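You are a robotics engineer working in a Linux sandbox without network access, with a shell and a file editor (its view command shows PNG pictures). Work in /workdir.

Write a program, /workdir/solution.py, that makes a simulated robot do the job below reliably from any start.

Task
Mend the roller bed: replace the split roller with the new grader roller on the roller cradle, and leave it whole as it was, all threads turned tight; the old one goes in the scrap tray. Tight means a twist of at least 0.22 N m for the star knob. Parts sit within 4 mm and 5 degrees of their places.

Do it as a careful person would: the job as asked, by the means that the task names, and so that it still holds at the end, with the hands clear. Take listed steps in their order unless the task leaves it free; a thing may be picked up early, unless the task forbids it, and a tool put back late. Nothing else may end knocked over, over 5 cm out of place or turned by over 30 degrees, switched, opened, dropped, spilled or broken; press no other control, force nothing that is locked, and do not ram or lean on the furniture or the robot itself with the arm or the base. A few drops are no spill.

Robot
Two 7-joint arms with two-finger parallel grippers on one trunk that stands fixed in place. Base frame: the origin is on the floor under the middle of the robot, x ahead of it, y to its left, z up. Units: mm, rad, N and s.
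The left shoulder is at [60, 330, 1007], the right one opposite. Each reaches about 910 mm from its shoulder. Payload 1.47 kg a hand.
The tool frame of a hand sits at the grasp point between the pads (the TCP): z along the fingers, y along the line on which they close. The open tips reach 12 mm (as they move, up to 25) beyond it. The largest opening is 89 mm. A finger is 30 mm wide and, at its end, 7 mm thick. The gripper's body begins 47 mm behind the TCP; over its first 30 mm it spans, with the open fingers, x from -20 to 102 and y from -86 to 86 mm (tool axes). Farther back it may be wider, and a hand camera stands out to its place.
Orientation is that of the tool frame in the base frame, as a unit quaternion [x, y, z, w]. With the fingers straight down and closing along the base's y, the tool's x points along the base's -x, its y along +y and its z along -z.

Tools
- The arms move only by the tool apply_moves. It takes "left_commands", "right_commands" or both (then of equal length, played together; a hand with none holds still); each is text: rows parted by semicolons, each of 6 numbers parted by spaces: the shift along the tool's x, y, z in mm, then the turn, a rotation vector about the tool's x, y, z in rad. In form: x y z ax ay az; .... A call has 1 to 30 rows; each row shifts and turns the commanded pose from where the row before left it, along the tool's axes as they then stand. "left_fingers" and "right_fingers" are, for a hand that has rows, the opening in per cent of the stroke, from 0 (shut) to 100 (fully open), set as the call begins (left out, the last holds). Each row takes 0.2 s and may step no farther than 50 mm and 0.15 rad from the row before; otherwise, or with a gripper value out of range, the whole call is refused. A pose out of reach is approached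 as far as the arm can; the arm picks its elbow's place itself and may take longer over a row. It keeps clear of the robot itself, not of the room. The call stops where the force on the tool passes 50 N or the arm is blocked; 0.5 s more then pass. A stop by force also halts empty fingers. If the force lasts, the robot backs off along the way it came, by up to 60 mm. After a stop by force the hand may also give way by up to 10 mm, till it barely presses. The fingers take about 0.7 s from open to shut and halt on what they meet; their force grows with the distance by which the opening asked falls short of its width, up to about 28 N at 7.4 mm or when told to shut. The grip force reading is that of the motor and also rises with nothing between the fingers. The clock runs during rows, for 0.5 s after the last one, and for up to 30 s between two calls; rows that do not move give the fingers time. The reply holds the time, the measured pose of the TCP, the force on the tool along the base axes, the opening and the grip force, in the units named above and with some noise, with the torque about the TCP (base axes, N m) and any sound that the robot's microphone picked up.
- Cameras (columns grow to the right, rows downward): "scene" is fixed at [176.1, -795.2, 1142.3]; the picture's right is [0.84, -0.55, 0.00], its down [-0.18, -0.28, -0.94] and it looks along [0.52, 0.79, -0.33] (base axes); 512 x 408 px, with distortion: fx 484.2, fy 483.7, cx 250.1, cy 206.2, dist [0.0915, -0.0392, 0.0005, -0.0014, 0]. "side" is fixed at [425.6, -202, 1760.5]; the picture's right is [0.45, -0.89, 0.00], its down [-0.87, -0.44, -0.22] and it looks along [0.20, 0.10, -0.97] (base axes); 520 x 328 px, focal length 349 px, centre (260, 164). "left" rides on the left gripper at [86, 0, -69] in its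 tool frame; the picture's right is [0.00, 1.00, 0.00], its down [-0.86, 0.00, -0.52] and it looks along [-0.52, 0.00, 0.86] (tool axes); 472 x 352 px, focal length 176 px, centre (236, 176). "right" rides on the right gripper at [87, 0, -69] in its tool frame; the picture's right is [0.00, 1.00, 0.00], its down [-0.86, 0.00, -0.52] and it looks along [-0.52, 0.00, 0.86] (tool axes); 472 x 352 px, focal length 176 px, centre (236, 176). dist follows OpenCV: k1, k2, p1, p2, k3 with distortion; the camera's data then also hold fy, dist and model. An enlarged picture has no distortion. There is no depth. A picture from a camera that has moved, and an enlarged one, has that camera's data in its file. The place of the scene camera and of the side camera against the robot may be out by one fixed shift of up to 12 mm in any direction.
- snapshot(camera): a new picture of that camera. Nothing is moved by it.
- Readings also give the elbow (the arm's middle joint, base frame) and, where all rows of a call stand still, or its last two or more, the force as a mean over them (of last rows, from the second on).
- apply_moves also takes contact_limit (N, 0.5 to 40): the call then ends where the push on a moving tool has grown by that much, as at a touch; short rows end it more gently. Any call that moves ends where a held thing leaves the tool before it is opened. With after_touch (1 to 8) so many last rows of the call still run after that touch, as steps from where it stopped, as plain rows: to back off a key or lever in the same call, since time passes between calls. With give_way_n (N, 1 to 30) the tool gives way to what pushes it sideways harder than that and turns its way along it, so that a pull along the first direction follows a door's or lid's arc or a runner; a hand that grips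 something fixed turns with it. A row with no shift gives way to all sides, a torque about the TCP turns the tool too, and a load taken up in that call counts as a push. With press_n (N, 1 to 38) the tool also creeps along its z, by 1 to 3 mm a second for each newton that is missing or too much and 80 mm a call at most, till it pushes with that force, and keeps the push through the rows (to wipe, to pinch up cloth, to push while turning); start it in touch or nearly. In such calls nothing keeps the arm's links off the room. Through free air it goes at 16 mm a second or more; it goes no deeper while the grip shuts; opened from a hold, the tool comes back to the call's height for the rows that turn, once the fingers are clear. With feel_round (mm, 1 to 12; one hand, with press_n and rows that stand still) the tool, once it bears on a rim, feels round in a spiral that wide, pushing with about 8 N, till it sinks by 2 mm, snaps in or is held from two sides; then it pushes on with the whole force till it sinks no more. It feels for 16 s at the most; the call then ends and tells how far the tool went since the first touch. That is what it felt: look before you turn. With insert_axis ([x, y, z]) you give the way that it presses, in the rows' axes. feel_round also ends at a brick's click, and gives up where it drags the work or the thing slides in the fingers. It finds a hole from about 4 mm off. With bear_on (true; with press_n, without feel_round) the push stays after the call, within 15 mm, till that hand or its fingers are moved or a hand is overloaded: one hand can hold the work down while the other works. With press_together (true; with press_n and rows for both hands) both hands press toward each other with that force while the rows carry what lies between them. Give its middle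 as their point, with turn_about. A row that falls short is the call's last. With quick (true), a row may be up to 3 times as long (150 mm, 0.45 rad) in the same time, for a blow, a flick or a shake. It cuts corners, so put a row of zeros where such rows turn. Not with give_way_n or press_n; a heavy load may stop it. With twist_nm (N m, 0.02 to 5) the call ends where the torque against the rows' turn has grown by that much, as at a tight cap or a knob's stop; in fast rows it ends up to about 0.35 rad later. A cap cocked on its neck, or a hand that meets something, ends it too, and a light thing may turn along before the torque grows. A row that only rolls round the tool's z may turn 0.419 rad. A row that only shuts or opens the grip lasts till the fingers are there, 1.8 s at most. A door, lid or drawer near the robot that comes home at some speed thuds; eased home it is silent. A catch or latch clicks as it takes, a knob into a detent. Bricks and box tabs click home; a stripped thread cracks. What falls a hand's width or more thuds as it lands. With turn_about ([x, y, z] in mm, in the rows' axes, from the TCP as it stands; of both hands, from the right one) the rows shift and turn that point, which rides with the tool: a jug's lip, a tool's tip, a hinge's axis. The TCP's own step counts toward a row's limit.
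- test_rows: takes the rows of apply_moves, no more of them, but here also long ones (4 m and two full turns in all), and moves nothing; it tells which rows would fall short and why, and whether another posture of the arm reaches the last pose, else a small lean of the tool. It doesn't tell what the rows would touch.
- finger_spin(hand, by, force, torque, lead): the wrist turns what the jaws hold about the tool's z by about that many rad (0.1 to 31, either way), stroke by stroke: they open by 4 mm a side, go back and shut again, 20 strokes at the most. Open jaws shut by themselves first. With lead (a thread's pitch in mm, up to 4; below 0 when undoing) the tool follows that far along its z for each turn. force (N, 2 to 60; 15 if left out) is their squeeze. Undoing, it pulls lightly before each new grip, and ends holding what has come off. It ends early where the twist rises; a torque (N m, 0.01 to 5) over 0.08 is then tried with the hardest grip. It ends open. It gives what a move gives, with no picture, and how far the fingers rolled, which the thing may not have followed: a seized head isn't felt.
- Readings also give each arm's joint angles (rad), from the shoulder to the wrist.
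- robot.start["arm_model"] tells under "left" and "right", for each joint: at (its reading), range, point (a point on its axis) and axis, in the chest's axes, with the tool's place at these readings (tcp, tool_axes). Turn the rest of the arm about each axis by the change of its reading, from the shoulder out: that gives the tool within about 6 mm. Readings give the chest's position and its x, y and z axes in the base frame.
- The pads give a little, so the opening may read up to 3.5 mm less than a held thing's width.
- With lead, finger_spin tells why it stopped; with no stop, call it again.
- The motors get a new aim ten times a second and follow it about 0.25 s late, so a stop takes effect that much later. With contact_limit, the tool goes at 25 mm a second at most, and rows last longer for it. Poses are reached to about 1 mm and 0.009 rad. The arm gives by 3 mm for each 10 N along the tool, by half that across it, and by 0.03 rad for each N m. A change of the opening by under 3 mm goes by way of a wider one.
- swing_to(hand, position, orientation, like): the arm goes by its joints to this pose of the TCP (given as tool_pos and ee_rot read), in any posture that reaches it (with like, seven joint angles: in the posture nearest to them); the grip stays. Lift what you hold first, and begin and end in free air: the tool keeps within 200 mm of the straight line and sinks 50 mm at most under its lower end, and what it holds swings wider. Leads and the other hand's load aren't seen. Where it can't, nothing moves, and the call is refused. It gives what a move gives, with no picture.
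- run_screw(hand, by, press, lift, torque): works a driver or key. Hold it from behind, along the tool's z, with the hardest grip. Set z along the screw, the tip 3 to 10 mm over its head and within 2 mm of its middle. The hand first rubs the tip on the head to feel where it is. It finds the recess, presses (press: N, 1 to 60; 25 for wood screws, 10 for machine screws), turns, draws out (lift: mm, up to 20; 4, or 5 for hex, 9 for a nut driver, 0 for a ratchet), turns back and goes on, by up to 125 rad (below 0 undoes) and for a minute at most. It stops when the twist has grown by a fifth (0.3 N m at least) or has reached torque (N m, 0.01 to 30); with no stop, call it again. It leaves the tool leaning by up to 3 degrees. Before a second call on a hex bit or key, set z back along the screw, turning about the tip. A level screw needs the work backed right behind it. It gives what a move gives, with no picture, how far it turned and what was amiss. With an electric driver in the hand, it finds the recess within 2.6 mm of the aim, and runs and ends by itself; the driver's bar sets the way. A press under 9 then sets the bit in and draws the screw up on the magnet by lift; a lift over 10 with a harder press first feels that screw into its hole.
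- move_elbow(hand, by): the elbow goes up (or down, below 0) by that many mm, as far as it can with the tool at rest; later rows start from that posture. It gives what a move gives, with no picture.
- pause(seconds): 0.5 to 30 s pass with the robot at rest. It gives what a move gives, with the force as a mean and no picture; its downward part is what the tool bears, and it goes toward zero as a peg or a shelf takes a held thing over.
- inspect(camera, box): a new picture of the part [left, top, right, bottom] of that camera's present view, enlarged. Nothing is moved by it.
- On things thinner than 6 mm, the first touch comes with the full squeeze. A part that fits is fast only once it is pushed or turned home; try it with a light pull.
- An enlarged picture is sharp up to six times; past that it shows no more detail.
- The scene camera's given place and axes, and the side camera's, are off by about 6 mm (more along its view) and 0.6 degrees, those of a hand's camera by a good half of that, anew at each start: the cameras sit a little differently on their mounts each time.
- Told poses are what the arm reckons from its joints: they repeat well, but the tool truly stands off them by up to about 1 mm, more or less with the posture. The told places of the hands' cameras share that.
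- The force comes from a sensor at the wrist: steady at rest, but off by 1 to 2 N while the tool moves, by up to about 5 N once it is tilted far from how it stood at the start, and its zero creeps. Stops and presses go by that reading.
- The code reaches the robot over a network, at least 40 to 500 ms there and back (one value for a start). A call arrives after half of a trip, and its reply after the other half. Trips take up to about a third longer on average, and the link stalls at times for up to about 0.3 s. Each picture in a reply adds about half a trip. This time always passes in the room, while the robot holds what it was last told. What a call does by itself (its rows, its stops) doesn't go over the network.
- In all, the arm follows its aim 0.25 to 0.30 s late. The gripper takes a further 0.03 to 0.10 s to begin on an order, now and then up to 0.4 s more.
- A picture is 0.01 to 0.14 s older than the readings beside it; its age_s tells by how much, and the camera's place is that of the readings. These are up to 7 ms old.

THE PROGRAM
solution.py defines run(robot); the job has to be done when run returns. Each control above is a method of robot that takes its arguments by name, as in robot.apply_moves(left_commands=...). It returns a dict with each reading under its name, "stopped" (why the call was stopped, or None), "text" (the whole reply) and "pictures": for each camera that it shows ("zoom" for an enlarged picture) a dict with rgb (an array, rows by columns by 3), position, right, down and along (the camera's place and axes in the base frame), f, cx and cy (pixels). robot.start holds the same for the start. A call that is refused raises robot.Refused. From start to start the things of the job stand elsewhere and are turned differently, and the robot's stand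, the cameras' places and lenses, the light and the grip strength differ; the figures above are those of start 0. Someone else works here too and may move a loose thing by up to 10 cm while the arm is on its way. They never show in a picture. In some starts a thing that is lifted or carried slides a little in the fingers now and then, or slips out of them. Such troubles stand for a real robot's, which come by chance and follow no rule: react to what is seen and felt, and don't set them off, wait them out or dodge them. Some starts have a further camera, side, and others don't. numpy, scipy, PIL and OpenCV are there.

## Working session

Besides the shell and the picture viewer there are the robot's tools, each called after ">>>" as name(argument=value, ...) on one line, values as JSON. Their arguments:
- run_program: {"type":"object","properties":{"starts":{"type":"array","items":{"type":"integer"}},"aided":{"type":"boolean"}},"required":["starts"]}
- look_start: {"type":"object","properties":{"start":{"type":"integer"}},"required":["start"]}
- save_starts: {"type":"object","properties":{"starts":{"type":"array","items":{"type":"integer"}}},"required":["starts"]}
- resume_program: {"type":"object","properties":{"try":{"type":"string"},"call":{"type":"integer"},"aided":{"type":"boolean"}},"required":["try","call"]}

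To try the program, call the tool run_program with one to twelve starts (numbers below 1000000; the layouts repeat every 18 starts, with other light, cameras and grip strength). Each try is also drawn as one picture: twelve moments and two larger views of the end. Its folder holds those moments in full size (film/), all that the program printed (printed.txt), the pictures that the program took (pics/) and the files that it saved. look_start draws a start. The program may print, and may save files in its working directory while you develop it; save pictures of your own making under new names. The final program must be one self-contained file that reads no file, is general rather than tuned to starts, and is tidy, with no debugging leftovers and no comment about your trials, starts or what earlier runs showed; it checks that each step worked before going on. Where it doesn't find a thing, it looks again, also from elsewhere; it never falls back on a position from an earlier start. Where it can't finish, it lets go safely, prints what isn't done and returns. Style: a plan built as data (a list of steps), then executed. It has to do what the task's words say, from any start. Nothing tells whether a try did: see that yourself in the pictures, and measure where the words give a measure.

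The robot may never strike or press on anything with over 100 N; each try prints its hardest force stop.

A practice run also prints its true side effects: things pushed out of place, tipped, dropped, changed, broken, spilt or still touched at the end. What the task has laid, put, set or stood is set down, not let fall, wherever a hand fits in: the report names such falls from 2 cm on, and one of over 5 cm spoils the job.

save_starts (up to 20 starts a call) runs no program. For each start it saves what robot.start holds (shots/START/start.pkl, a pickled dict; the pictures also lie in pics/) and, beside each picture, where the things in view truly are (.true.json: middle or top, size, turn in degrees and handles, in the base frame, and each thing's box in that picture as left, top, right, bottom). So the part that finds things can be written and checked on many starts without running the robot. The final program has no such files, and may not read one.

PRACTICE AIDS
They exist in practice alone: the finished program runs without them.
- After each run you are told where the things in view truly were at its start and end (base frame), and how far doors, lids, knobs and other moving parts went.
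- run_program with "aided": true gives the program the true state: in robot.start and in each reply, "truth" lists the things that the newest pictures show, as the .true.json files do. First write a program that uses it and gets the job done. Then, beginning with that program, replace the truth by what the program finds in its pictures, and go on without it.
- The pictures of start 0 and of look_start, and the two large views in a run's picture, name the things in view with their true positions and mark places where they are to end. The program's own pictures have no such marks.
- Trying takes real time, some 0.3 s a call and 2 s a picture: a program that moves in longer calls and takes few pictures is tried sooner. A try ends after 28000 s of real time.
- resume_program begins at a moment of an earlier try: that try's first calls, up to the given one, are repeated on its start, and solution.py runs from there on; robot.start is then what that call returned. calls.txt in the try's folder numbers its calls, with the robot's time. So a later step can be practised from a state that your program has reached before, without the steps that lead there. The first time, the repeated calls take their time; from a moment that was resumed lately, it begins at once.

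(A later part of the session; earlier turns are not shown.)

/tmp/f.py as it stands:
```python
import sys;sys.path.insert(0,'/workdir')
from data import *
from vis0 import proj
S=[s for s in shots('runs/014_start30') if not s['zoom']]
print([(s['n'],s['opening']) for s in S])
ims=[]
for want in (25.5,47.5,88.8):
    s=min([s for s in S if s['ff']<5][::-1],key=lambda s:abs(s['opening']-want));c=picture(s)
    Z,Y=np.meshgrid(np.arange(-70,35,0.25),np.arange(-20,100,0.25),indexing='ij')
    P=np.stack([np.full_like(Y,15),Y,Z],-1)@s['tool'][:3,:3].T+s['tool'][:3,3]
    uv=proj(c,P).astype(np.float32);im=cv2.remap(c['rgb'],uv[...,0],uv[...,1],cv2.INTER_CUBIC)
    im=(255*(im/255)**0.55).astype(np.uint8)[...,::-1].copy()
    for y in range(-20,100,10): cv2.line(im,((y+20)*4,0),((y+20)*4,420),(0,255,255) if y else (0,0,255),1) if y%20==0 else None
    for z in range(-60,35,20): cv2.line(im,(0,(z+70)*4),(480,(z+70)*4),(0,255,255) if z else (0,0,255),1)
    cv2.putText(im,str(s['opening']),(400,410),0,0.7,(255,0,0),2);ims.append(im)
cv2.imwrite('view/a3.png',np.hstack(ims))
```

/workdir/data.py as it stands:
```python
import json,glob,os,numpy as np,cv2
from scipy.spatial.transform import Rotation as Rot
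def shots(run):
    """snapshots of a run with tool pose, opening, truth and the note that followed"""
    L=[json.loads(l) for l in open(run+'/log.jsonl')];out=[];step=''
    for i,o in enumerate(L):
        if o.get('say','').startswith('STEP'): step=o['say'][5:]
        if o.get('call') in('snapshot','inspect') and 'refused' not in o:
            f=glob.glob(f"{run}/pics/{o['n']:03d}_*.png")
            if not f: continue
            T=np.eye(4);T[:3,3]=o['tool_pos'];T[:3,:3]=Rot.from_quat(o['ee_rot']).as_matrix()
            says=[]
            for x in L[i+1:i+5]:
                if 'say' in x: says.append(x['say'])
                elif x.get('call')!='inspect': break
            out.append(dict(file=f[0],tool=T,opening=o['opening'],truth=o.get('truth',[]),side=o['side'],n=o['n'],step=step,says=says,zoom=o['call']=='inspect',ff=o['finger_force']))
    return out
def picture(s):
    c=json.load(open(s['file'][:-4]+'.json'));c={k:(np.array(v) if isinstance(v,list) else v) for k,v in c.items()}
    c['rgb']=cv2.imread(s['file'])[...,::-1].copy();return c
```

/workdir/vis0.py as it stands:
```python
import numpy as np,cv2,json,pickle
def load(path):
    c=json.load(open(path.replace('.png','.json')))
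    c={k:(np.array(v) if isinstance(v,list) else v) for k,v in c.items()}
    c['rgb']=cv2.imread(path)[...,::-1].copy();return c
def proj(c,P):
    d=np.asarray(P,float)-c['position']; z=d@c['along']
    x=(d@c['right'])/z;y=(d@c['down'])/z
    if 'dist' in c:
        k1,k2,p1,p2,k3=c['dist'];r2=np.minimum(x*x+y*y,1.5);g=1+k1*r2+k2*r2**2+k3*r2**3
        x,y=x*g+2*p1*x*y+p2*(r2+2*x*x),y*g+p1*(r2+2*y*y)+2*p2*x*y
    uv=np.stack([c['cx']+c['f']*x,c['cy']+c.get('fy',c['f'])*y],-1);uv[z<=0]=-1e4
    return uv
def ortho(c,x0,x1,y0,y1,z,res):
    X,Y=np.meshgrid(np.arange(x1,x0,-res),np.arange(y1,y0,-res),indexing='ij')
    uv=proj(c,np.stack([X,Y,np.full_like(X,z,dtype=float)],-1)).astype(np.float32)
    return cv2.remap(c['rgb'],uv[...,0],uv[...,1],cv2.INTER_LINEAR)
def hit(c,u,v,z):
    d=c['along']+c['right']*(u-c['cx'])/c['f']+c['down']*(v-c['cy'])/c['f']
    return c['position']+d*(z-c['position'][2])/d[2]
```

```bash
cd /workdir; grep -m2 -E '"snapshot"|"inspect"' runs/014_start30/log.jsonl | cut -c1-300; python3 - <<'E'
s=open('/workdir/data.py').read()
s=s.replace("out=[];step=''","out=[];step='';last={}")
s=s.replace("        if o.get('say',","        if 'tool_pos' in o: last[o['side']]=o\n        if o.get('say',")
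s=s.replace("            T=np.eye(4)","            o={**last[o['side']],**o}\n            T=np.eye(4)")
open('/workdir/data.py','w').write(s)
E
python3 /tmp/f.py
```

```text
{"n": 2, "call": "snapshot", "args": {"camera": "left"}, "t": 3.8, "side": "left", "truth": [{"name": "grader roller", "centre": [670.0, 140.0, 785.0], "size": [50.0, 176.0, 50.0], "yaw": -90.0, "tilt": 0, "foot_top_z": [760.0, 810.0]}, {"name": "grader roller", "centre": [670.0, 80.0, 785.0], "size
{"n": 4, "call": "snapshot", "args": {"camera": "right"}, "t": 7.8, "side": "right", "truth": [{"name": "grader roller", "centre": [670.0, 140.0, 785.0], "size": [50.0, 176.0, 50.0], "yaw": -90.0, "tilt": 0, "foot_top_z": [760.0, 810.0]}, {"name": "grader roller", "centre": [670.0, 80.0, 785.0], "si
[(2, 88.8), (11, 88.8), (20, 88.8), (256, 25.6), (265, 15.9), (275, 25.6)]
```

View /workdir/view/a3.png

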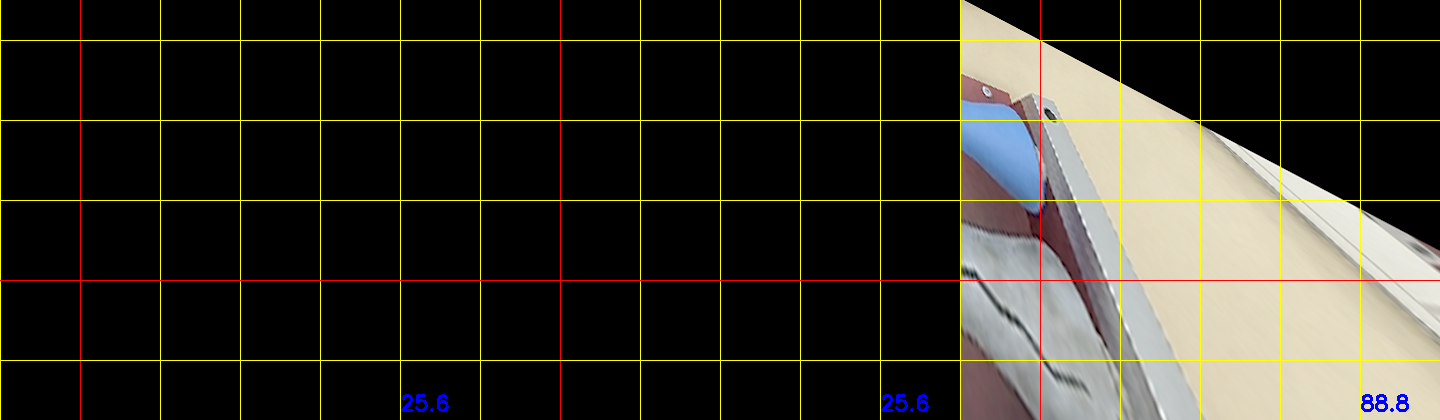

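```bash
cd /workdir && ls && wc -l src/*.py && cat src/geo.py src/parts.py
```

```text
build_aided.sh
data.py
kin.py
lib0.py
lib1.py
main.py
pics
runs
shots
sol_aided.py
solution.py
src
start0
t1.py
t2.py
view
vis0.py
   34 src/dev.py
   52 src/eyes_truth.py
  176 src/geo.py
  538 src/job.py
   85 src/parts.py
  885 total
import math

import cv2
import numpy as np
from scipy.ndimage import map_coordinates
from scipy.optimize import least_squares
from scipy.spatial.transform import Rotation

DEG = math.pi / 180


class Setback(Exception):
    """One attempt went wrong; the step looks again and starts over."""


class NotDone(Exception):
    """A step cannot be finished."""


# ---------------------------------------------------------------- poses (4 x 4, mm and rad)

def shift(x=0.0, y=0.0, z=0.0):
    pose = np.eye(4)
    pose[:3, 3] = x, y, z
    return pose


def turn(x=0.0, y=0.0, z=0.0):
    pose = np.eye(4)
    pose[:3, :3] = Rotation.from_rotvec([x, y, z]).as_matrix()
    return pose


def apply(pose, points):
    return np.asarray(points, float) @ pose[:3, :3].T + pose[:3, 3]


def inverse(pose):
    return np.linalg.inv(pose)


def wrap(angle):
    return (angle + math.pi) % (2 * math.pi) - math.pi


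def heading(pose):
    return math.atan2(pose[1, 0], pose[0, 0])


def difference(a, b):
    """The shift and the rotation vector that lead from pose a to pose b, in a's axes."""
    step = inverse(a) @ b
    return np.r_[step[:3, 3], Rotation.from_matrix(step[:3, :3]).as_rotvec()]


def distance(a, b):
    return np.linalg.norm(a[:3, 3] - b[:3, 3])


def attitude(yaw=0.0, lean=0.0, roll=0.0):
    """Fingers down, the camera's side towards yaw and raised by lean."""
    return turn(z=yaw) @ turn(x=roll) @ turn(y=-lean) @ turn(x=math.pi)


def angles(pose):
    """Yaw, lean and roll of a tool pose."""
    yaw, roll, pitch = Rotation.from_matrix((pose @ turn(x=math.pi))[:3, :3]).as_euler('ZXY')
    return np.array([yaw, -pitch, roll])


def about(point, pose):
    """The motion pose, carried out about a point."""
    return shift(*point) @ pose @ shift(*-np.asarray(point, float))


# ---------------------------------------------------------------- the arms

STROKE = 88.8           # the gripper's largest opening
WRIST = 246.8, 76.0     # the wrist's centre: behind the TCP, and beside the tool's axis
REACH = 646.0           # from the shoulder to the wrist's centre, at the most


class Arm:
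    """One arm with its gripper; every move is reckoned from the measured pose."""

    def __init__(self, robot, side):
        self.robot, self.side = robot, side
        self.sign = 1 if side == 'left' else -1
        self.shoulder = np.add(robot.start['chest position'], robot.start['arm_model'][side]['point'][0])
        self.note(robot.start)

    def note(self, reply):
        def reading(name):
            return np.array(reply[f'{self.side}_{name}'], float)
        self.pose = shift(*reading('tool_pos'))
        self.pose[:3, :3] = Rotation.from_quat(reading('ee_rot')).as_matrix()
        self.force, self.moment = reading('force'), reading('moment')
        self.opening, self.joints = float(reading('opening')), reading('joint angles')
        return reply['stopped']

    def bearing(self, pose):
        """The direction from the shoulder to a pose."""
        return math.atan2(pose[1, 3] - self.shoulder[1], pose[0, 3] - self.shoulder[0])

    def spare(self, pose):
        """How much reach is left with the tool at this pose (below 0: out of reach)."""
        axis = pose[:3, 2]
        way = pose[:3, 3] - WRIST[0] * axis - self.shoulder
        along = way @ axis
        if abs(wrap(angles(pose)[0] - self.bearing(pose))) > 160 * DEG:
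            return -1.0
        return REACH - math.hypot(along, np.linalg.norm(way - along * axis) - WRIST[1])

    def within_reach(self, pose):
        """The pose, drawn in towards the shoulder if it lies beyond the reach."""
        bearing, excess = self.bearing(pose), max(0.0, -self.spare(pose))
        return shift(-excess * math.cos(bearing), -excess * math.sin(bearing)) @ pose

    def follow(self, poses=(), opening=None, wait=0, **options):
        """Run the tool through poses and let it settle; gives why it was stopped, or None."""
        path = [self.pose] * (1 + wait) + list(poses)
        rows = [' '.join(f'{v:.5f}' for v in difference(a, b)) for a, b in zip(path, path[1:] + path[-1:])]
        if opening is not None:
            options[f'{self.side}_fingers'] = float(np.clip(100 * opening / STROKE, 0, 100))
        for first in range(0, len(rows), 30):
            options[f'{self.side}_commands'] = ';'.join(rows[first:first + 30])
            stopped = self.note(self.robot.apply_moves(**options))
            if stopped:
                return stopped
        return None

    def line(self, start, goal, step=45.0):
        """Poses from start to goal; the wrist turns the way that keeps it off its end stops."""
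        first, last = angles(start), angles(goal)
        now = self.bearing(self.pose) + self.sign * self.joints[6]
        first[0] = now + wrap(first[0] - now)
        last[0] = self.bearing(goal) + wrap(last[0] - self.bearing(goal))
        count = math.ceil(max(distance(start, goal) / step, np.linalg.norm(last - first) / 0.13, 1))
        return [shift(*(start + (goal - start) * t)[:3, 3]) @ attitude(*(first + (last - first) * t))
                for t in np.arange(1, count + 1) / count]

    def move(self, goal, step=45.0, **options):
        return self.follow(self.line(self.pose, goal, step), **options)

    def nudge(self, x=0.0, y=0.0, z=0.0, step=45.0, **options):
        return self.move(shift(x, y, z) @ self.pose, step, **options)

    def off(self, goal):
        """How far the tool is from a pose, a turn counting at 100 mm from its axis."""
        error = difference(self.pose, goal)
        return max(np.linalg.norm(error[:3]), 100 * np.linalg.norm(error[3:]))

    def settle(self, goal):
        """Take out what error is left at a pose in free air."""
        for _ in range(3):
            if self.off(goal) < 0.7:
                break
            self.move(goal)
        if self.off(goal) > 3:
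            raise Setback(f'the {self.side} hand fell {self.off(goal):.0f} mm short')

    def swivel(self, centre, angle, rise=0.0, step=0.14, **options):
        """Turn the hand about the upright line through centre."""
        count = math.ceil(abs(angle) / step)
        return self.follow([shift(z=rise * t) @ about(centre, turn(z=angle * t)) @ self.pose
                            for t in np.arange(1, count + 1) / count], **options)

    def swing(self, goal):
        """Go through free air to a pose, ending with the elbow up."""
        bearing = self.bearing(goal)
        like = [-self.sign * bearing, 0.4, 0.0, 1.6, 0.0, 1.3, self.sign * wrap(angles(goal)[0] - bearing)]
        try:
            self.note(self.robot.swing_to(hand=self.side, position=goal[:3, 3].tolist(), like=like,
                                          orientation=Rotation.from_matrix(goal[:3, :3]).as_quat().tolist()))
        except self.robot.Refused:
            self.move(goal)


# ---------------------------------------------------------------- the parts

WALL = 78.0                             # the bed's walls, either side of its middle
SLOTS = (-90.0, -30.0, 30.0, 90.0)      # the rollers' places along the walls
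PITCH = 1.25                            # of the studs
THREAD = 7.5                            # how far a knob rises before it comes off


def box_points(half):
    """Points all over a box."""
    axes = [np.linspace(-h, h, 2 + int(h // 12)) for h in half]
    return np.stack(np.meshgrid(*axes), -1).reshape(-1, 3)


def hand_points(opening):
    """Points on the outside of the gripper and its camera, in the tool frame."""
    half = opening / 2
    rings = [(15, half, 25), (15, half + 7, 25), (15, half + 11, 5), (15, half + 11, -20),
             (18, half + 30, -35), (20, half + 42, -47), (40, 75, -80), (45, 75, -140)]
    points = [(a * x, b * y, z) for x, y, z in rings for a in (-1, 0, 1) for b in (-1, 1)]
    points += [(x, 0, -80) for x in (-40, 40)]
    points += [(x, y, z) for x in (65, 102) for y in (-22, 22) for z in (-47, -95)]
    return np.array(points, float)


class Part:
    """A loose thing. Its frame lies in its middle, with x along its length and z up."""
    half = ()           # half its size
    width = 0.0         # between the shut fingers
    gap = 0.0           # the opening with which the fingers go round it
    lift = 0.0          # how far it goes straight up to come clear of its seat
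    leans = ()          # of the hand that may hold it

    def __init__(self, name, pose=None, seat=None):
        self.name, self.seat = name, seat
        self.pose = seat if pose is None else pose
        self.seated = pose is None
        self.spot = None

    def stances(self):
        """The turns of the part that make no difference to its place, each with a cost."""
        return [(0.0, turn(z=yaw)) for yaw in (0, math.pi)]


class Knob(Part):
    half, width, gap, lift, leans = (18.0, 18.0, 12.5), 35.6, 46.0, 20.0, (0, 15, 20, 25, 30, 35)

    def grip(self, lean):
        return shift(z=6) @ attitude(0, lean) @ shift(z=-16)

    def stances(self):
        return [(0.0, turn(z=yaw * DEG)) for yaw in range(0, 360, 20)]


class Bar(Part):
    half, width, gap, lift, leans = (125.0, 8.0, 10.0), 16.0, 24.0, 35.0, (0, 30, 35, 40)

    def grip(self, lean):
        """The fingers' lowest edge stays between the rollers' ends and above the wall."""
        if lean == 0:
            return shift(z=1) @ attitude() @ shift(z=-25)
        return shift(z=-6) @ attitude(0, lean) @ shift(15, 0, -25)

    def stances(self):
        """The pins leave the bar play enough to come off and go on slightly rolled."""
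        rolls = (0, -1.5, 1.5, -3, 3, -4, 4, -5, 5, -6, 6)
        return [(12 * abs(roll), turn(z=yaw) @ about((0, 0, -10), turn(x=roll * DEG)))
                for roll in rolls for yaw in (0, math.pi)]


class Roller(Part):
    half, width, gap, lift, leans = (88.0, 25.0, 25.0), 29.4, 42.0, 25.0, (0, 10, 15, 20, 25, 30, 35, 40)

    def grip(self, lean):
        return attitude(0, lean) @ shift(z=-8)


class SplitRoller(Roller):
    pass


class Tray(Part):
    half = (110.0, 55.0, 20.0)
```

```bash
cd /workdir && cat src/job.py
```

```text
# ---------------------------------------------------------------- the room and the choice of grips

class Bench:
    """What is known of the table and the things on it."""

    def __init__(self):
        self.bed = None         # the bed's frame: on the table under its middle, x along the rollers
        self.table = None       # the outline of the table top
        self.parts = {}
        self.cradle = None      # the new roller's pose on the cradle
        self.blocked = []       # spots where something unseen was felt

    def boxes(self, ignore):
        boxes = [(part.pose, part.half) for part in self.parts.values() if part not in ignore]
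        boxes += [(spot, (25, 25, 25)) for spot in self.blocked]
        if 'bed' not in ignore:
            boxes += [(self.bed, (90, 143, 6)), (self.bed, (88, 125, 70))]
            boxes += [(self.bed @ shift(side * WALL), (5, 5, 80)) for side in (-1, 1)]
        if 'cradle' not in ignore and self.cradle is not None:
            boxes.append((self.cradle @ shift(z=-25), (95, 115, 30)))
        return boxes

    def clearance(self, points, ignore=()):
        """How far the points stay from all things, and from the stand-up leaflet behind the bed."""
        local = apply(inverse(self.bed), points)
        least = np.min(150 + 0.4 * local[:, 2] - local[:, 0])
        for pose, half in self.boxes(ignore):
            outside = np.abs(apply(inverse(pose), points)) - half
            least = min(least, np.linalg.norm(np.maximum(outside, 0), axis=1).min())
        return least

    def inside_table(self, point):
        return cv2.pointPolygonTest(self.table, (float(point[0]), float(point[1])), True)

    def supports(self, part, pose):
        """What a part at this pose lies in or on, the part itself included."""
        def within(frame, half):
            return np.all(np.abs(apply(inverse(frame), pose[:3, 3])[:2]) < half[:2])
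        found = [part]
        if within(self.bed, (100, 135)):
            found += ['bed'] + [other for other in self.parts.values() if other.seated]
        if self.cradle is not None and within(self.cradle, (95, 115)):
            found.append('cradle')
        tray = self.parts['scrap tray']
        return found + [tray] if within(tray.pose, tray.half) else found

    def stroke(self, arm, knob, grip):
        """How far, either side of its bearing, the hand can turn a knob on its stud."""
        top = shift(*knob.seat[:3, 3]) @ shift(z=THREAD + knob.lift)
        best = 0.0
        for half in np.arange(20, 151, 5) * DEG:
            tools = [top @ turn(z=arm.bearing(top) + side * half) @ grip for side in (-1, 1)]
            if min(arm.spare(tool) for tool in tools) < 10:
                break
            best = half
        return best

    def stance(self, arm, part, grip, pose):
        """The best way for this arm and grip to have the part at a pose: (cost, the part's pose)."""
        if isinstance(part, Knob) and distance(pose, part.seat) < THREAD + 3:
            half = self.stroke(arm, part, grip)
            yaw = arm.bearing(pose) + (-half if part.seated else half)
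            return (150 - half / DEG if half > 30 * DEG else math.inf), shift(*pose[:3, 3]) @ turn(z=yaw)
        choices = []
        for cost, stance in part.stances():
            tool = pose @ stance @ grip
            spare = min(arm.spare(tool), arm.spare(shift(z=part.lift) @ tool))
            if spare >= 0:
                aside = abs(wrap(angles(tool)[0] - arm.bearing(tool))) / DEG
                choices.append((cost + 0.1 * aside + 2 * max(0, 15 - spare), pose @ stance))
        hand, ignore = hand_points(part.gap + 4), self.supports(part, pose)
        for cost, choice in sorted(choices, key=lambda c: c[0]):
            if self.clearance(apply(choice @ grip, hand), ignore) > 3:
                return cost, choice
        return math.inf, pose

    def ways(self, arms, part, *poses):
        """The arms and grips that serve all the poses, best first: (cost, arm, grip)."""
        found = []
        for arm in arms:
            for lean in part.leans:
                grip = part.grip(lean * DEG)
                cost = 0.8 * lean + sum(self.stance(arm, part, grip, pose)[0] for pose in poses)
                if cost < math.inf:
                    found.append((cost, arm, grip))
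        return sorted(found, key=lambda way: way[0])

    def detour(self, start, spot):
        """The way to a spot, counted longer the nearer the spot is to the table's edge."""
        return distance(start, spot) + 10 * max(0, 85 - self.inside_table(spot[:3, 3]))

    def free_spot(self, arm, part, grip, start):
        """The nearest free place on the table for the part, well away from the table's edge."""
        others = [other for other in self.parts.values()
                  if other is not part and other.spot is not None and other.seat is not None]
        body, places = box_points(part.half), []
        for yaw in (0,) if isinstance(part, Knob) else (0, math.pi / 2):
            for u in range(-130, 131, 13):
                for v in range(-624, 625, 12):
                    pose = self.bed @ shift(u, v, part.half[2]) @ turn(z=yaw)
                    places.append((self.detour(start, pose), pose))
        for _, pose in sorted(places, key=lambda place: place[0]):
            points = apply(pose, body)
            if self.clearance(points, [part]) < 16 or min(map(self.inside_table, points)) < 20:
                continue
            if any(self.crowds(points, other) or self.crowds(apply(other.spot, box_points(other.half)), part, pose)
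                   for other in others):
                continue
            if self.stance(arm, part, grip, pose)[0] < 25:
                return pose
        raise NotDone(f'no free place for the {part.name}')

    def reserve(self, arms, part):
        """Choose where a seated part will lie while it is off."""
        choices = []
        for arm in arms:
            for cost, _, grip in self.ways([arm], part, part.seat)[:1]:
                spot = self.free_spot(arm, part, grip, part.seat)
                choices.append((cost + 0.15 * self.detour(part.seat, spot), spot,arm,grip))
        if not choices:
            raise NotDone(f'no hand can get at the {part.name}')
        part.spot = min(choices, key=lambda choice: choice[0])[1]
        return min(choices, key=lambda choice: choice[0])[2:]

    @staticmethod
    def crowds(points, part, spot=None):
        """Whether the points take the room that the fingers need round a part on its spot."""
        local = np.abs(apply(inverse(part.spot if spot is None else spot), points))[:, :2]
        room = part.gap / 2 + 22
        return bool(np.any(np.all(local < np.maximum(np.add(part.half[:2], 12), room), axis=1)))


# ---------------------------------------------------------------- handling

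class Worker:
    """Moves the arms and the parts; one arm works at a time while the other rests."""

    def __init__(self, robot):
        self.robot = robot
        self.arms = [Arm(robot, 'left'), Arm(robot, 'right')]
        self.bench = Bench()
        self.eyes = Eyes(robot, self.bench)
        self.arm = None         # the arm at work
        self.held = None        # the part in its hand
        self.grip = None        # the tool's pose in that part's frame

    # ---- the hand on its way

    def rest(self, arm):
        arm.swing(shift(520, arm.sign * 560, 1010) @ attitude(arm.sign * 0.45))

    def use(self, arm):
        if self.arm not in (None, arm):
            self.rise()
            self.rest(self.arm)
        self.arm = arm

    def rise(self):
        """Lift the empty hand straight up, clear of everything on the table."""
        arm = self.arm
        short = self.bench.bed[2, 3] + 200 - arm.pose[2, 3]
        if short > 0:
            arm.follow([arm.within_reach(pose) for pose in arm.line(arm.pose, shift(z=short) @ arm.pose, 30)])

    def check_hold(self):
        part = self.held
        if part is not None:
            part.pose = self.arm.pose @ inverse(self.grip)
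            if self.arm.opening < part.width - 5:
                self.held = None
                raise Setback(f'the {part.name} slipped out of the fingers')

    def travel(self, goal, opening=None):
        """Go up, across and down to a pose, as low as the things on the way allow."""
        arm, part = self.arm, self.held
        points = hand_points(max(arm.opening, opening or 0))
        if part is None:
            if abs(arm.joints[2]) > 0.7:
                self.rise()
                arm.swing(arm.within_reach(shift(z=max(0, arm.pose[2, 3] - goal[2, 3])) @ goal))
        else:
            points = np.vstack([points, apply(inverse(self.grip), box_points(part.half))])
        lowest = min(arm.pose[2, 3], goal[2, 3])
        for height in lowest + np.arange(0, 200, 8):
            start, end = (shift(z=max(0, height - pose[2, 3])) @ pose for pose in (arm.pose, goal))
            across = [arm.within_reach(pose) for pose in [start] + arm.line(start, end, 25 if part else 40)]
            swept = np.vstack([apply(pose, points) for pose in across])
            if self.bench.clearance(swept, [part]) > (10 if part else 20):
                break
        legs = [arm.line(arm.pose, across[0], 20), across[1:], arm.line(across[-1], goal, 20)]
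        for leg in legs:
            if arm.off(leg[-1]) > 2:
                stopped = arm.follow(leg, opening if leg is not legs[0] else None)
                self.check_hold()
                if stopped:
                    arm.nudge(z=20, contact_limit=15)
                    raise Setback(f'the {arm.side} hand met something on its way')
        if opening is not None and abs(arm.opening - opening) > 2:
            arm.follow(opening=opening)

    def lower(self, tool, force, beyond=3.0):
        """Go straight down to a pose, or to a touch; gives the height left above the pose."""
        arm = self.arm
        arm.nudge(z=tool[2, 3] - beyond - arm.pose[2, 3], step=2.5, contact_limit=force)
        self.check_hold()
        return arm.pose[2, 3] - tool[2, 3]

    def release(self):
        part, self.held = self.held, None
        self.arm.follow(opening=part.gap + 2, wait=1)
        self.arm.nudge(z=part.lift, step=8)

    # ---- looking

    def look_down(self, arm, x, y, height, yaw=0.0, lean=30 * DEG):
        """Bring a hand's camera over a point of the table."""
        self.use(arm)
        pose = shift(x, y, self.bench.bed[2, 3] + height) @ attitude(yaw, lean)
        for _ in range(3):
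            pose = arm.within_reach(pose)
        self.travel(pose, opening=STROKE)
        return self.eyes.look(arm)

    def search(self, part):
        """Look for a part where it was last, then over the whole table."""
        x, y = part.pose[:2, 3]
        middle = self.bench.bed[:2, 3]
        places = [(x - 70, y, 230)] + [(middle[0] - 120, middle[1] + v, 280) for v in (0, -330, 330, -150, 150)]
        for x, y, height in places:
            arm = min(self.arms, key=lambda arm: abs(y - arm.shoulder[1]) - 150 * (arm is self.arm))
            if self.eyes.find(self.look_down(arm, x, y, height), part):
                return
        raise NotDone(f'the {part.name} is nowhere to be seen')

    # ---- taking and putting

    def take(self, part, goal=None):
        """Grip a part in a way that suits its goal too, if there is one, and lift it clear."""
        bench = self.bench
        for _ in range(5):
            ways = goal is not None and bench.ways(self.arms, part, part.pose, goal)
            ways = ways or bench.ways(self.arms, part, part.pose)
            if not ways:
                raise NotDone(f'no hand can get at the {part.name}')
            _, arm, grip = min(ways, key=lambda way: way[0] - 10 * (way[1] is self.arm))
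            self.use(arm)
            planned = bench.stance(arm, part, grip, part.pose)[1]
            self.travel(arm.within_reach(shift(z=70) @ planned @ grip), opening=part.gap + 2 * (not part.seated))
            if part.seated:
                break
            before = part.pose
            if not self.eyes.find(self.eyes.look(arm, part), part):
                self.search(part)
            elif distance(before, part.pose) < 10 and bench.stance(arm, part, grip, part.pose)[0] < math.inf:
                break
        else:
            raise Setback(f'the {part.name} does not stay where it was seen')
        tool = bench.stance(arm, part, grip, part.pose)[1] @ grip
        self.travel_down(shift(z=28) @ tool)
        if self.lower(tool, 6, beyond=0) > 3:
            arm.nudge(z=40)
            raise Setback(f'the fingers landed on something beside the {part.name}')
        arm.follow(opening=0, wait=1)
        if abs(arm.opening - part.width) > 3.5:
            arm.follow(opening=part.gap + 6, wait=1)
            arm.nudge(z=40, step=10)
            raise Setback(f'the grip on the {part.name} was not right')
        self.held, self.grip = part, grip
        if part.seated and isinstance(part, Knob):
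            self.unscrew(part)
        part.seated = False
        self.lift(part.lift)

    def travel_down(self, goal):
        self.arm.move(goal, step=15)
        self.check_hold()
        self.arm.settle(goal)

    def lift(self, height):
        """Draw the held part straight up, easing off whenever it catches."""
        arm = self.arm
        top = arm.pose[2, 3] + height
        for _ in range(5):
            stopped = arm.nudge(z=top - arm.pose[2, 3], step=4, contact_limit=16)
            self.check_hold()
            if not stopped:
                return
            arm.nudge(*(0.12 * arm.force[:2]))
        raise Setback(f'the {self.held.name} sticks')

    def hover(self, goal):
        """Bring the held part just over its goal; gives the tool's pose for the goal itself."""
        arm, part, bench = self.arm, self.held, self.bench
        for _ in range(4):
            cost, pose = bench.stance(arm, part, self.grip, goal)
            if cost == math.inf:
                raise Setback(f'this grip cannot take the {part.name} there')
            above = shift(z=part.lift) @ pose @ self.grip
            if distance(arm.pose, above) > 25:
                self.travel(above)
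            else:
                self.travel_down(above)
            before, self.grip = self.grip, self.eyes.grip_on(self.eyes.look(arm, part), part, self.grip)
            if np.linalg.norm(difference(before, self.grip) * [1, 1, 1, 100, 100, 100]) < 3:
                tool = bench.stance(arm, part, self.grip, goal)[1] @ self.grip
                self.travel_down(shift(z=part.lift) @ tool)
                return tool
        raise Setback(f'the {part.name} keeps sliding in the fingers')

    def set_down(self, goal):
        """Put the held part on the table or into the tray."""
        tool = self.hover(goal)
        if self.lower(tool, 4, beyond=6) > 4:
            self.bench.blocked.append(goal)
            self.held.spot = None
            self.lift(self.held.lift)
            raise Setback(f'something is in the way of the {self.held.name}')
        self.release()

    def park(self):
        """Put the held part on a free spot of the table."""
        part, bench = self.held, self.bench
        if (part.spot is None or bench.stance(self.arm, part, self.grip, part.spot)[0] == math.inf
                or bench.clearance(apply(part.spot, box_points(part.half)), [part]) < 10):
            part.spot = bench.free_spot(self.arm, part, self.grip, part.pose)
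        self.set_down(part.spot)

    def insert(self):
        """Lower the held bar or roller into its seat, feeling round if it catches."""
        arm, part = self.arm, self.held
        tool = self.hover(part.seat)
        for along, across, yaw in ((0, 0, 0), (1.5, 0, 0), (-1.5, 0, 0), (0, 1.5, 0), (0, -1.5, 0),
                                   (0, 0, 1), (0, 0, -1)):
            aim = part.seat @ shift(along, across) @ turn(z=yaw * DEG) @ inverse(part.seat) @ tool
            self.travel_down(shift(z=arm.pose[2, 3] - aim[2, 3]) @ aim)
            left = self.lower(aim, 6)
            if left > 1.5:
                arm.nudge(*(0.12 * arm.force[:2]))
                left = self.lower(aim, 12)
            SPY.say('insert', part.name, along, across, yaw, 'left', left, arm.force)
            if left < 2:
                self.release()
                part.pose, part.seated = part.seat, True
                return
            self.lift(min(5, part.lift - left + 1))
        self.lift(part.lift - left)
        raise Setback(f'the {part.name} does not go into its seat')

    # ---- the knobs

    def regrip(self, knob, yaw, rise):
        """Let go of a knob on its stud, turn the hand back to yaw and grip again."""
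        arm, centre = self.arm, knob.seat[:3, 3]
        tool = shift(*centre) @ shift(z=rise) @ turn(z=yaw) @ self.grip
        back = wrap(yaw - arm.bearing(tool)) - wrap(angles(arm.pose)[0] - arm.bearing(tool))
        arm.swivel(centre, back, step=0.41, opening=knob.gap, wait=1, quick=True)
        if abs(arm.joints[2]) > 1.0:
            arm.note(self.robot.move_elbow(hand=arm.side, by=80))
        if arm.off(tool) > 1:
            arm.move(tool)
        arm.follow(opening=0)
        if abs(arm.opening - knob.width) > 3.5:
            self.held = None
            arm.follow(opening=knob.gap + 6, wait=1)
            arm.nudge(z=40, step=10)
            raise Setback(f'the {knob.name} is no longer between the fingers')

    def comes_off(self):
        """Pull lightly at the held knob; it is put back down unless it follows."""
        arm = self.arm
        height = arm.pose[2, 3]
        arm.nudge(z=7, step=2)
        SPY.say('pull', arm.pose[2, 3] - height, arm.force)
        if arm.pose[2, 3] - height > 3:
            return True
        arm.nudge(z=-7)
        return False

    def unscrew(self, knob):
        arm, centre = self.arm, knob.seat[:3, 3]
        half = self.bench.stroke(arm, knob, self.grip)
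        per_stroke, rise = PITCH * half / math.pi, 0.0
        while rise < 1.5 * THREAD:
            arm.swivel(centre, 2 * half, per_stroke, 0.3, quick=True)
            rise += per_stroke
            if rise > THREAD - 1 and self.comes_off():
                return
            self.regrip(knob, arm.bearing(knob.seat) - half, min(rise, THREAD))
        self.release()
        raise NotDone(f'the {knob.name} does not come off')

    def screw_on(self):
        """Start the held knob on its stud, run it down and turn it tight."""
        arm, knob = self.arm, self.held
        centre, half = knob.seat[:3, 3], self.bench.stroke(arm, knob, self.grip)
        tool = self.hover(shift(z=THREAD) @ knob.seat)
        left = self.lower(tool, 4)
        SPY.say('on stud', left, arm.force)
        if left > 3:
            self.lift(knob.lift)
            raise Setback(f'the {knob.name} missed its stud')
        per_stroke = PITCH * half / math.pi
        arm.swivel(centre, -2 * half, -per_stroke - 1)
        if self.comes_off():
            self.lift(knob.lift)
            raise Setback(f'the {knob.name} did not take the thread')
        self.grip = knob.grip(min(knob.leans, key=lambda lean: abs(lean * DEG - angles(arm.pose)[1])) * DEG)
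        first, rise = arm.bearing(knob.seat) + half, THREAD - per_stroke
        while True:
            self.regrip(knob, first, max(rise, 0))
            last = rise < per_stroke + 1
            stopped = arm.swivel(centre, -2 * half, -min(per_stroke, max(rise, 0)),
                                 0.14 if last else 0.3, quick=not last, twist_nm=0.3)
            rise -= per_stroke
            SPY.say('stroke', rise, bool(stopped), arm.force, arm.moment)
            if stopped and rise < 1.5:
                break
            if rise < -4:
                self.release()
                raise NotDone(f'the {knob.name} does not come tight')
        for _ in range(2):
            self.regrip(knob, first, 0)
            arm.swivel(centre, -55 * DEG, step=0.06, twist_nm=1.0)
        self.regrip(knob, first, 0)
        tight = arm.swivel(centre, -25 * DEG, step=0.04, twist_nm=0.33)
        SPY.say('tight', bool(tight), arm.moment)
        self.release()
        knob.pose, knob.seated = knob.seat, True

    def bring(self, part, goal, finish):
        """Take a part and finish with it at its goal; after a setback, find it and begin anew."""
        for _ in range(8):
            try:
                if self.held is not None:
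                    self.park()
                self.take(part, goal() if goal else None)
                finish()
                return
            except Setback as setback:
                print(f'{setback}; trying again')
                SPY.say('SETBACK', setback)
                if self.held is None:
                    self.rise()
                    self.robot.pause(seconds=1.5)
                    self.search(part)
        raise NotDone(f'the {part.name} could not be brought to its place')


# ---------------------------------------------------------------- the steps

def survey(worker):
    """Find the bed and the loose things, true up the hand cameras and choose where parts will lie."""
    bench, eyes = worker.bench, worker.eyes
    overviews = []
    for arm in worker.arms:
        arm.swing(shift(520, arm.sign * 240, 1060) @ attitude(0, 30 * DEG))
        overviews.append(eyes.look(arm))
    eyes.find_bed(overviews)
    worker.rest(worker.arms[1])
    views = list(overviews)
    for arm in worker.arms:
        for yaw, lean, height in ((-70, 30, 170), (0, 0, 190), (70, 30, 170)):
            x, y = bench.bed[:2, 3] - 50 * np.array([math.cos(yaw * DEG), math.sin(yaw * DEG)])
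            views.append(worker.look_down(arm, x, y, height, yaw * DEG, lean * DEG))
    eyes.calibrate(views)
    for name in ('far bar', 'near bar', 'far knob', 'near knob'):
        bench.reserve(worker.arms, bench.parts[name])


def lay_aside(worker, name):
    part = worker.bench.parts[name]
    worker.bring(part, lambda: part.spot, worker.park)


def scrap(worker, name):
    part, tray = worker.bench.parts[name], worker.bench.parts['scrap tray']

    def place():
        return tray.pose @ shift(z=4 - tray.half[2] + part.half[2])

    def finish():
        for _ in range(4):
            cost, pose = worker.bench.stance(worker.arm, part, worker.grip, place())
            worker.travel(worker.arm.within_reach(shift(z=75) @ pose @ worker.grip))
            before = tray.pose
            if not worker.eyes.find(worker.eyes.look(worker.arm), tray):
                raise Setback('the scrap tray is not where it was')
            if distance(before, tray.pose) < 10:
                return worker.set_down(place())
        raise Setback('the scrap tray does not stay where it was seen')

    worker.bring(part, place, finish)


def fit(worker, name):
    part = worker.bench.parts[name]
    worker.bring(part, lambda: part.seat, worker.screw_on if isinstance(part, Knob) else worker.insert)
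    worker.arm.follow([worker.arm.within_reach(p) for p in worker.arm.line(worker.arm.pose, shift(z=45) @ worker.arm.pose)])
    worker.eyes.look(worker.arm, part)


def inspect(worker):
    x, y = worker.bench.bed[:2, 3]
    worker.look_down(worker.arm, x - 70, y, 230)
    worker.look_down(worker.arms[1], x - 70, y - 300, 230)


PLAN = [
    ('find the bed, the new roller and the scrap tray', survey),
    ('unscrew the near star knob', lay_aside, 'near knob'),
    ('unscrew the far star knob', lay_aside, 'far knob'),
    ('lift off the near keeper bar', lay_aside, 'near bar'),
    ('lift off the far keeper bar', lay_aside, 'far bar'),
    ('put the split roller in the scrap tray', scrap, 'split roller'),
    ('put the new roller in the bed', fit, 'new roller'),
    ('put the far keeper bar back', fit, 'far bar'),
    ('put the near keeper bar back', fit, 'near bar'),
    ('screw the far star knob on tight', fit, 'far knob'),
    ('screw the near star knob on tight', fit, 'near knob'),
    ('look over the finished bed', inspect),
]


def run(robot):
    worker = Worker(robot)
    for number, (title, step, *names) in enumerate(PLAN):
        try:
            SPY.say('STEP', title)
            step(worker, *names)
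        except (NotDone, Setback, robot.Refused) as reason:
            print(f'Stopped: {reason}. Not done: ' + '; '.join(entry[0] for entry in PLAN[number:]))
            break
    else:
        print('The roller bed is mended.')
    worker.rise()
    worker.rest(worker.arm)
```

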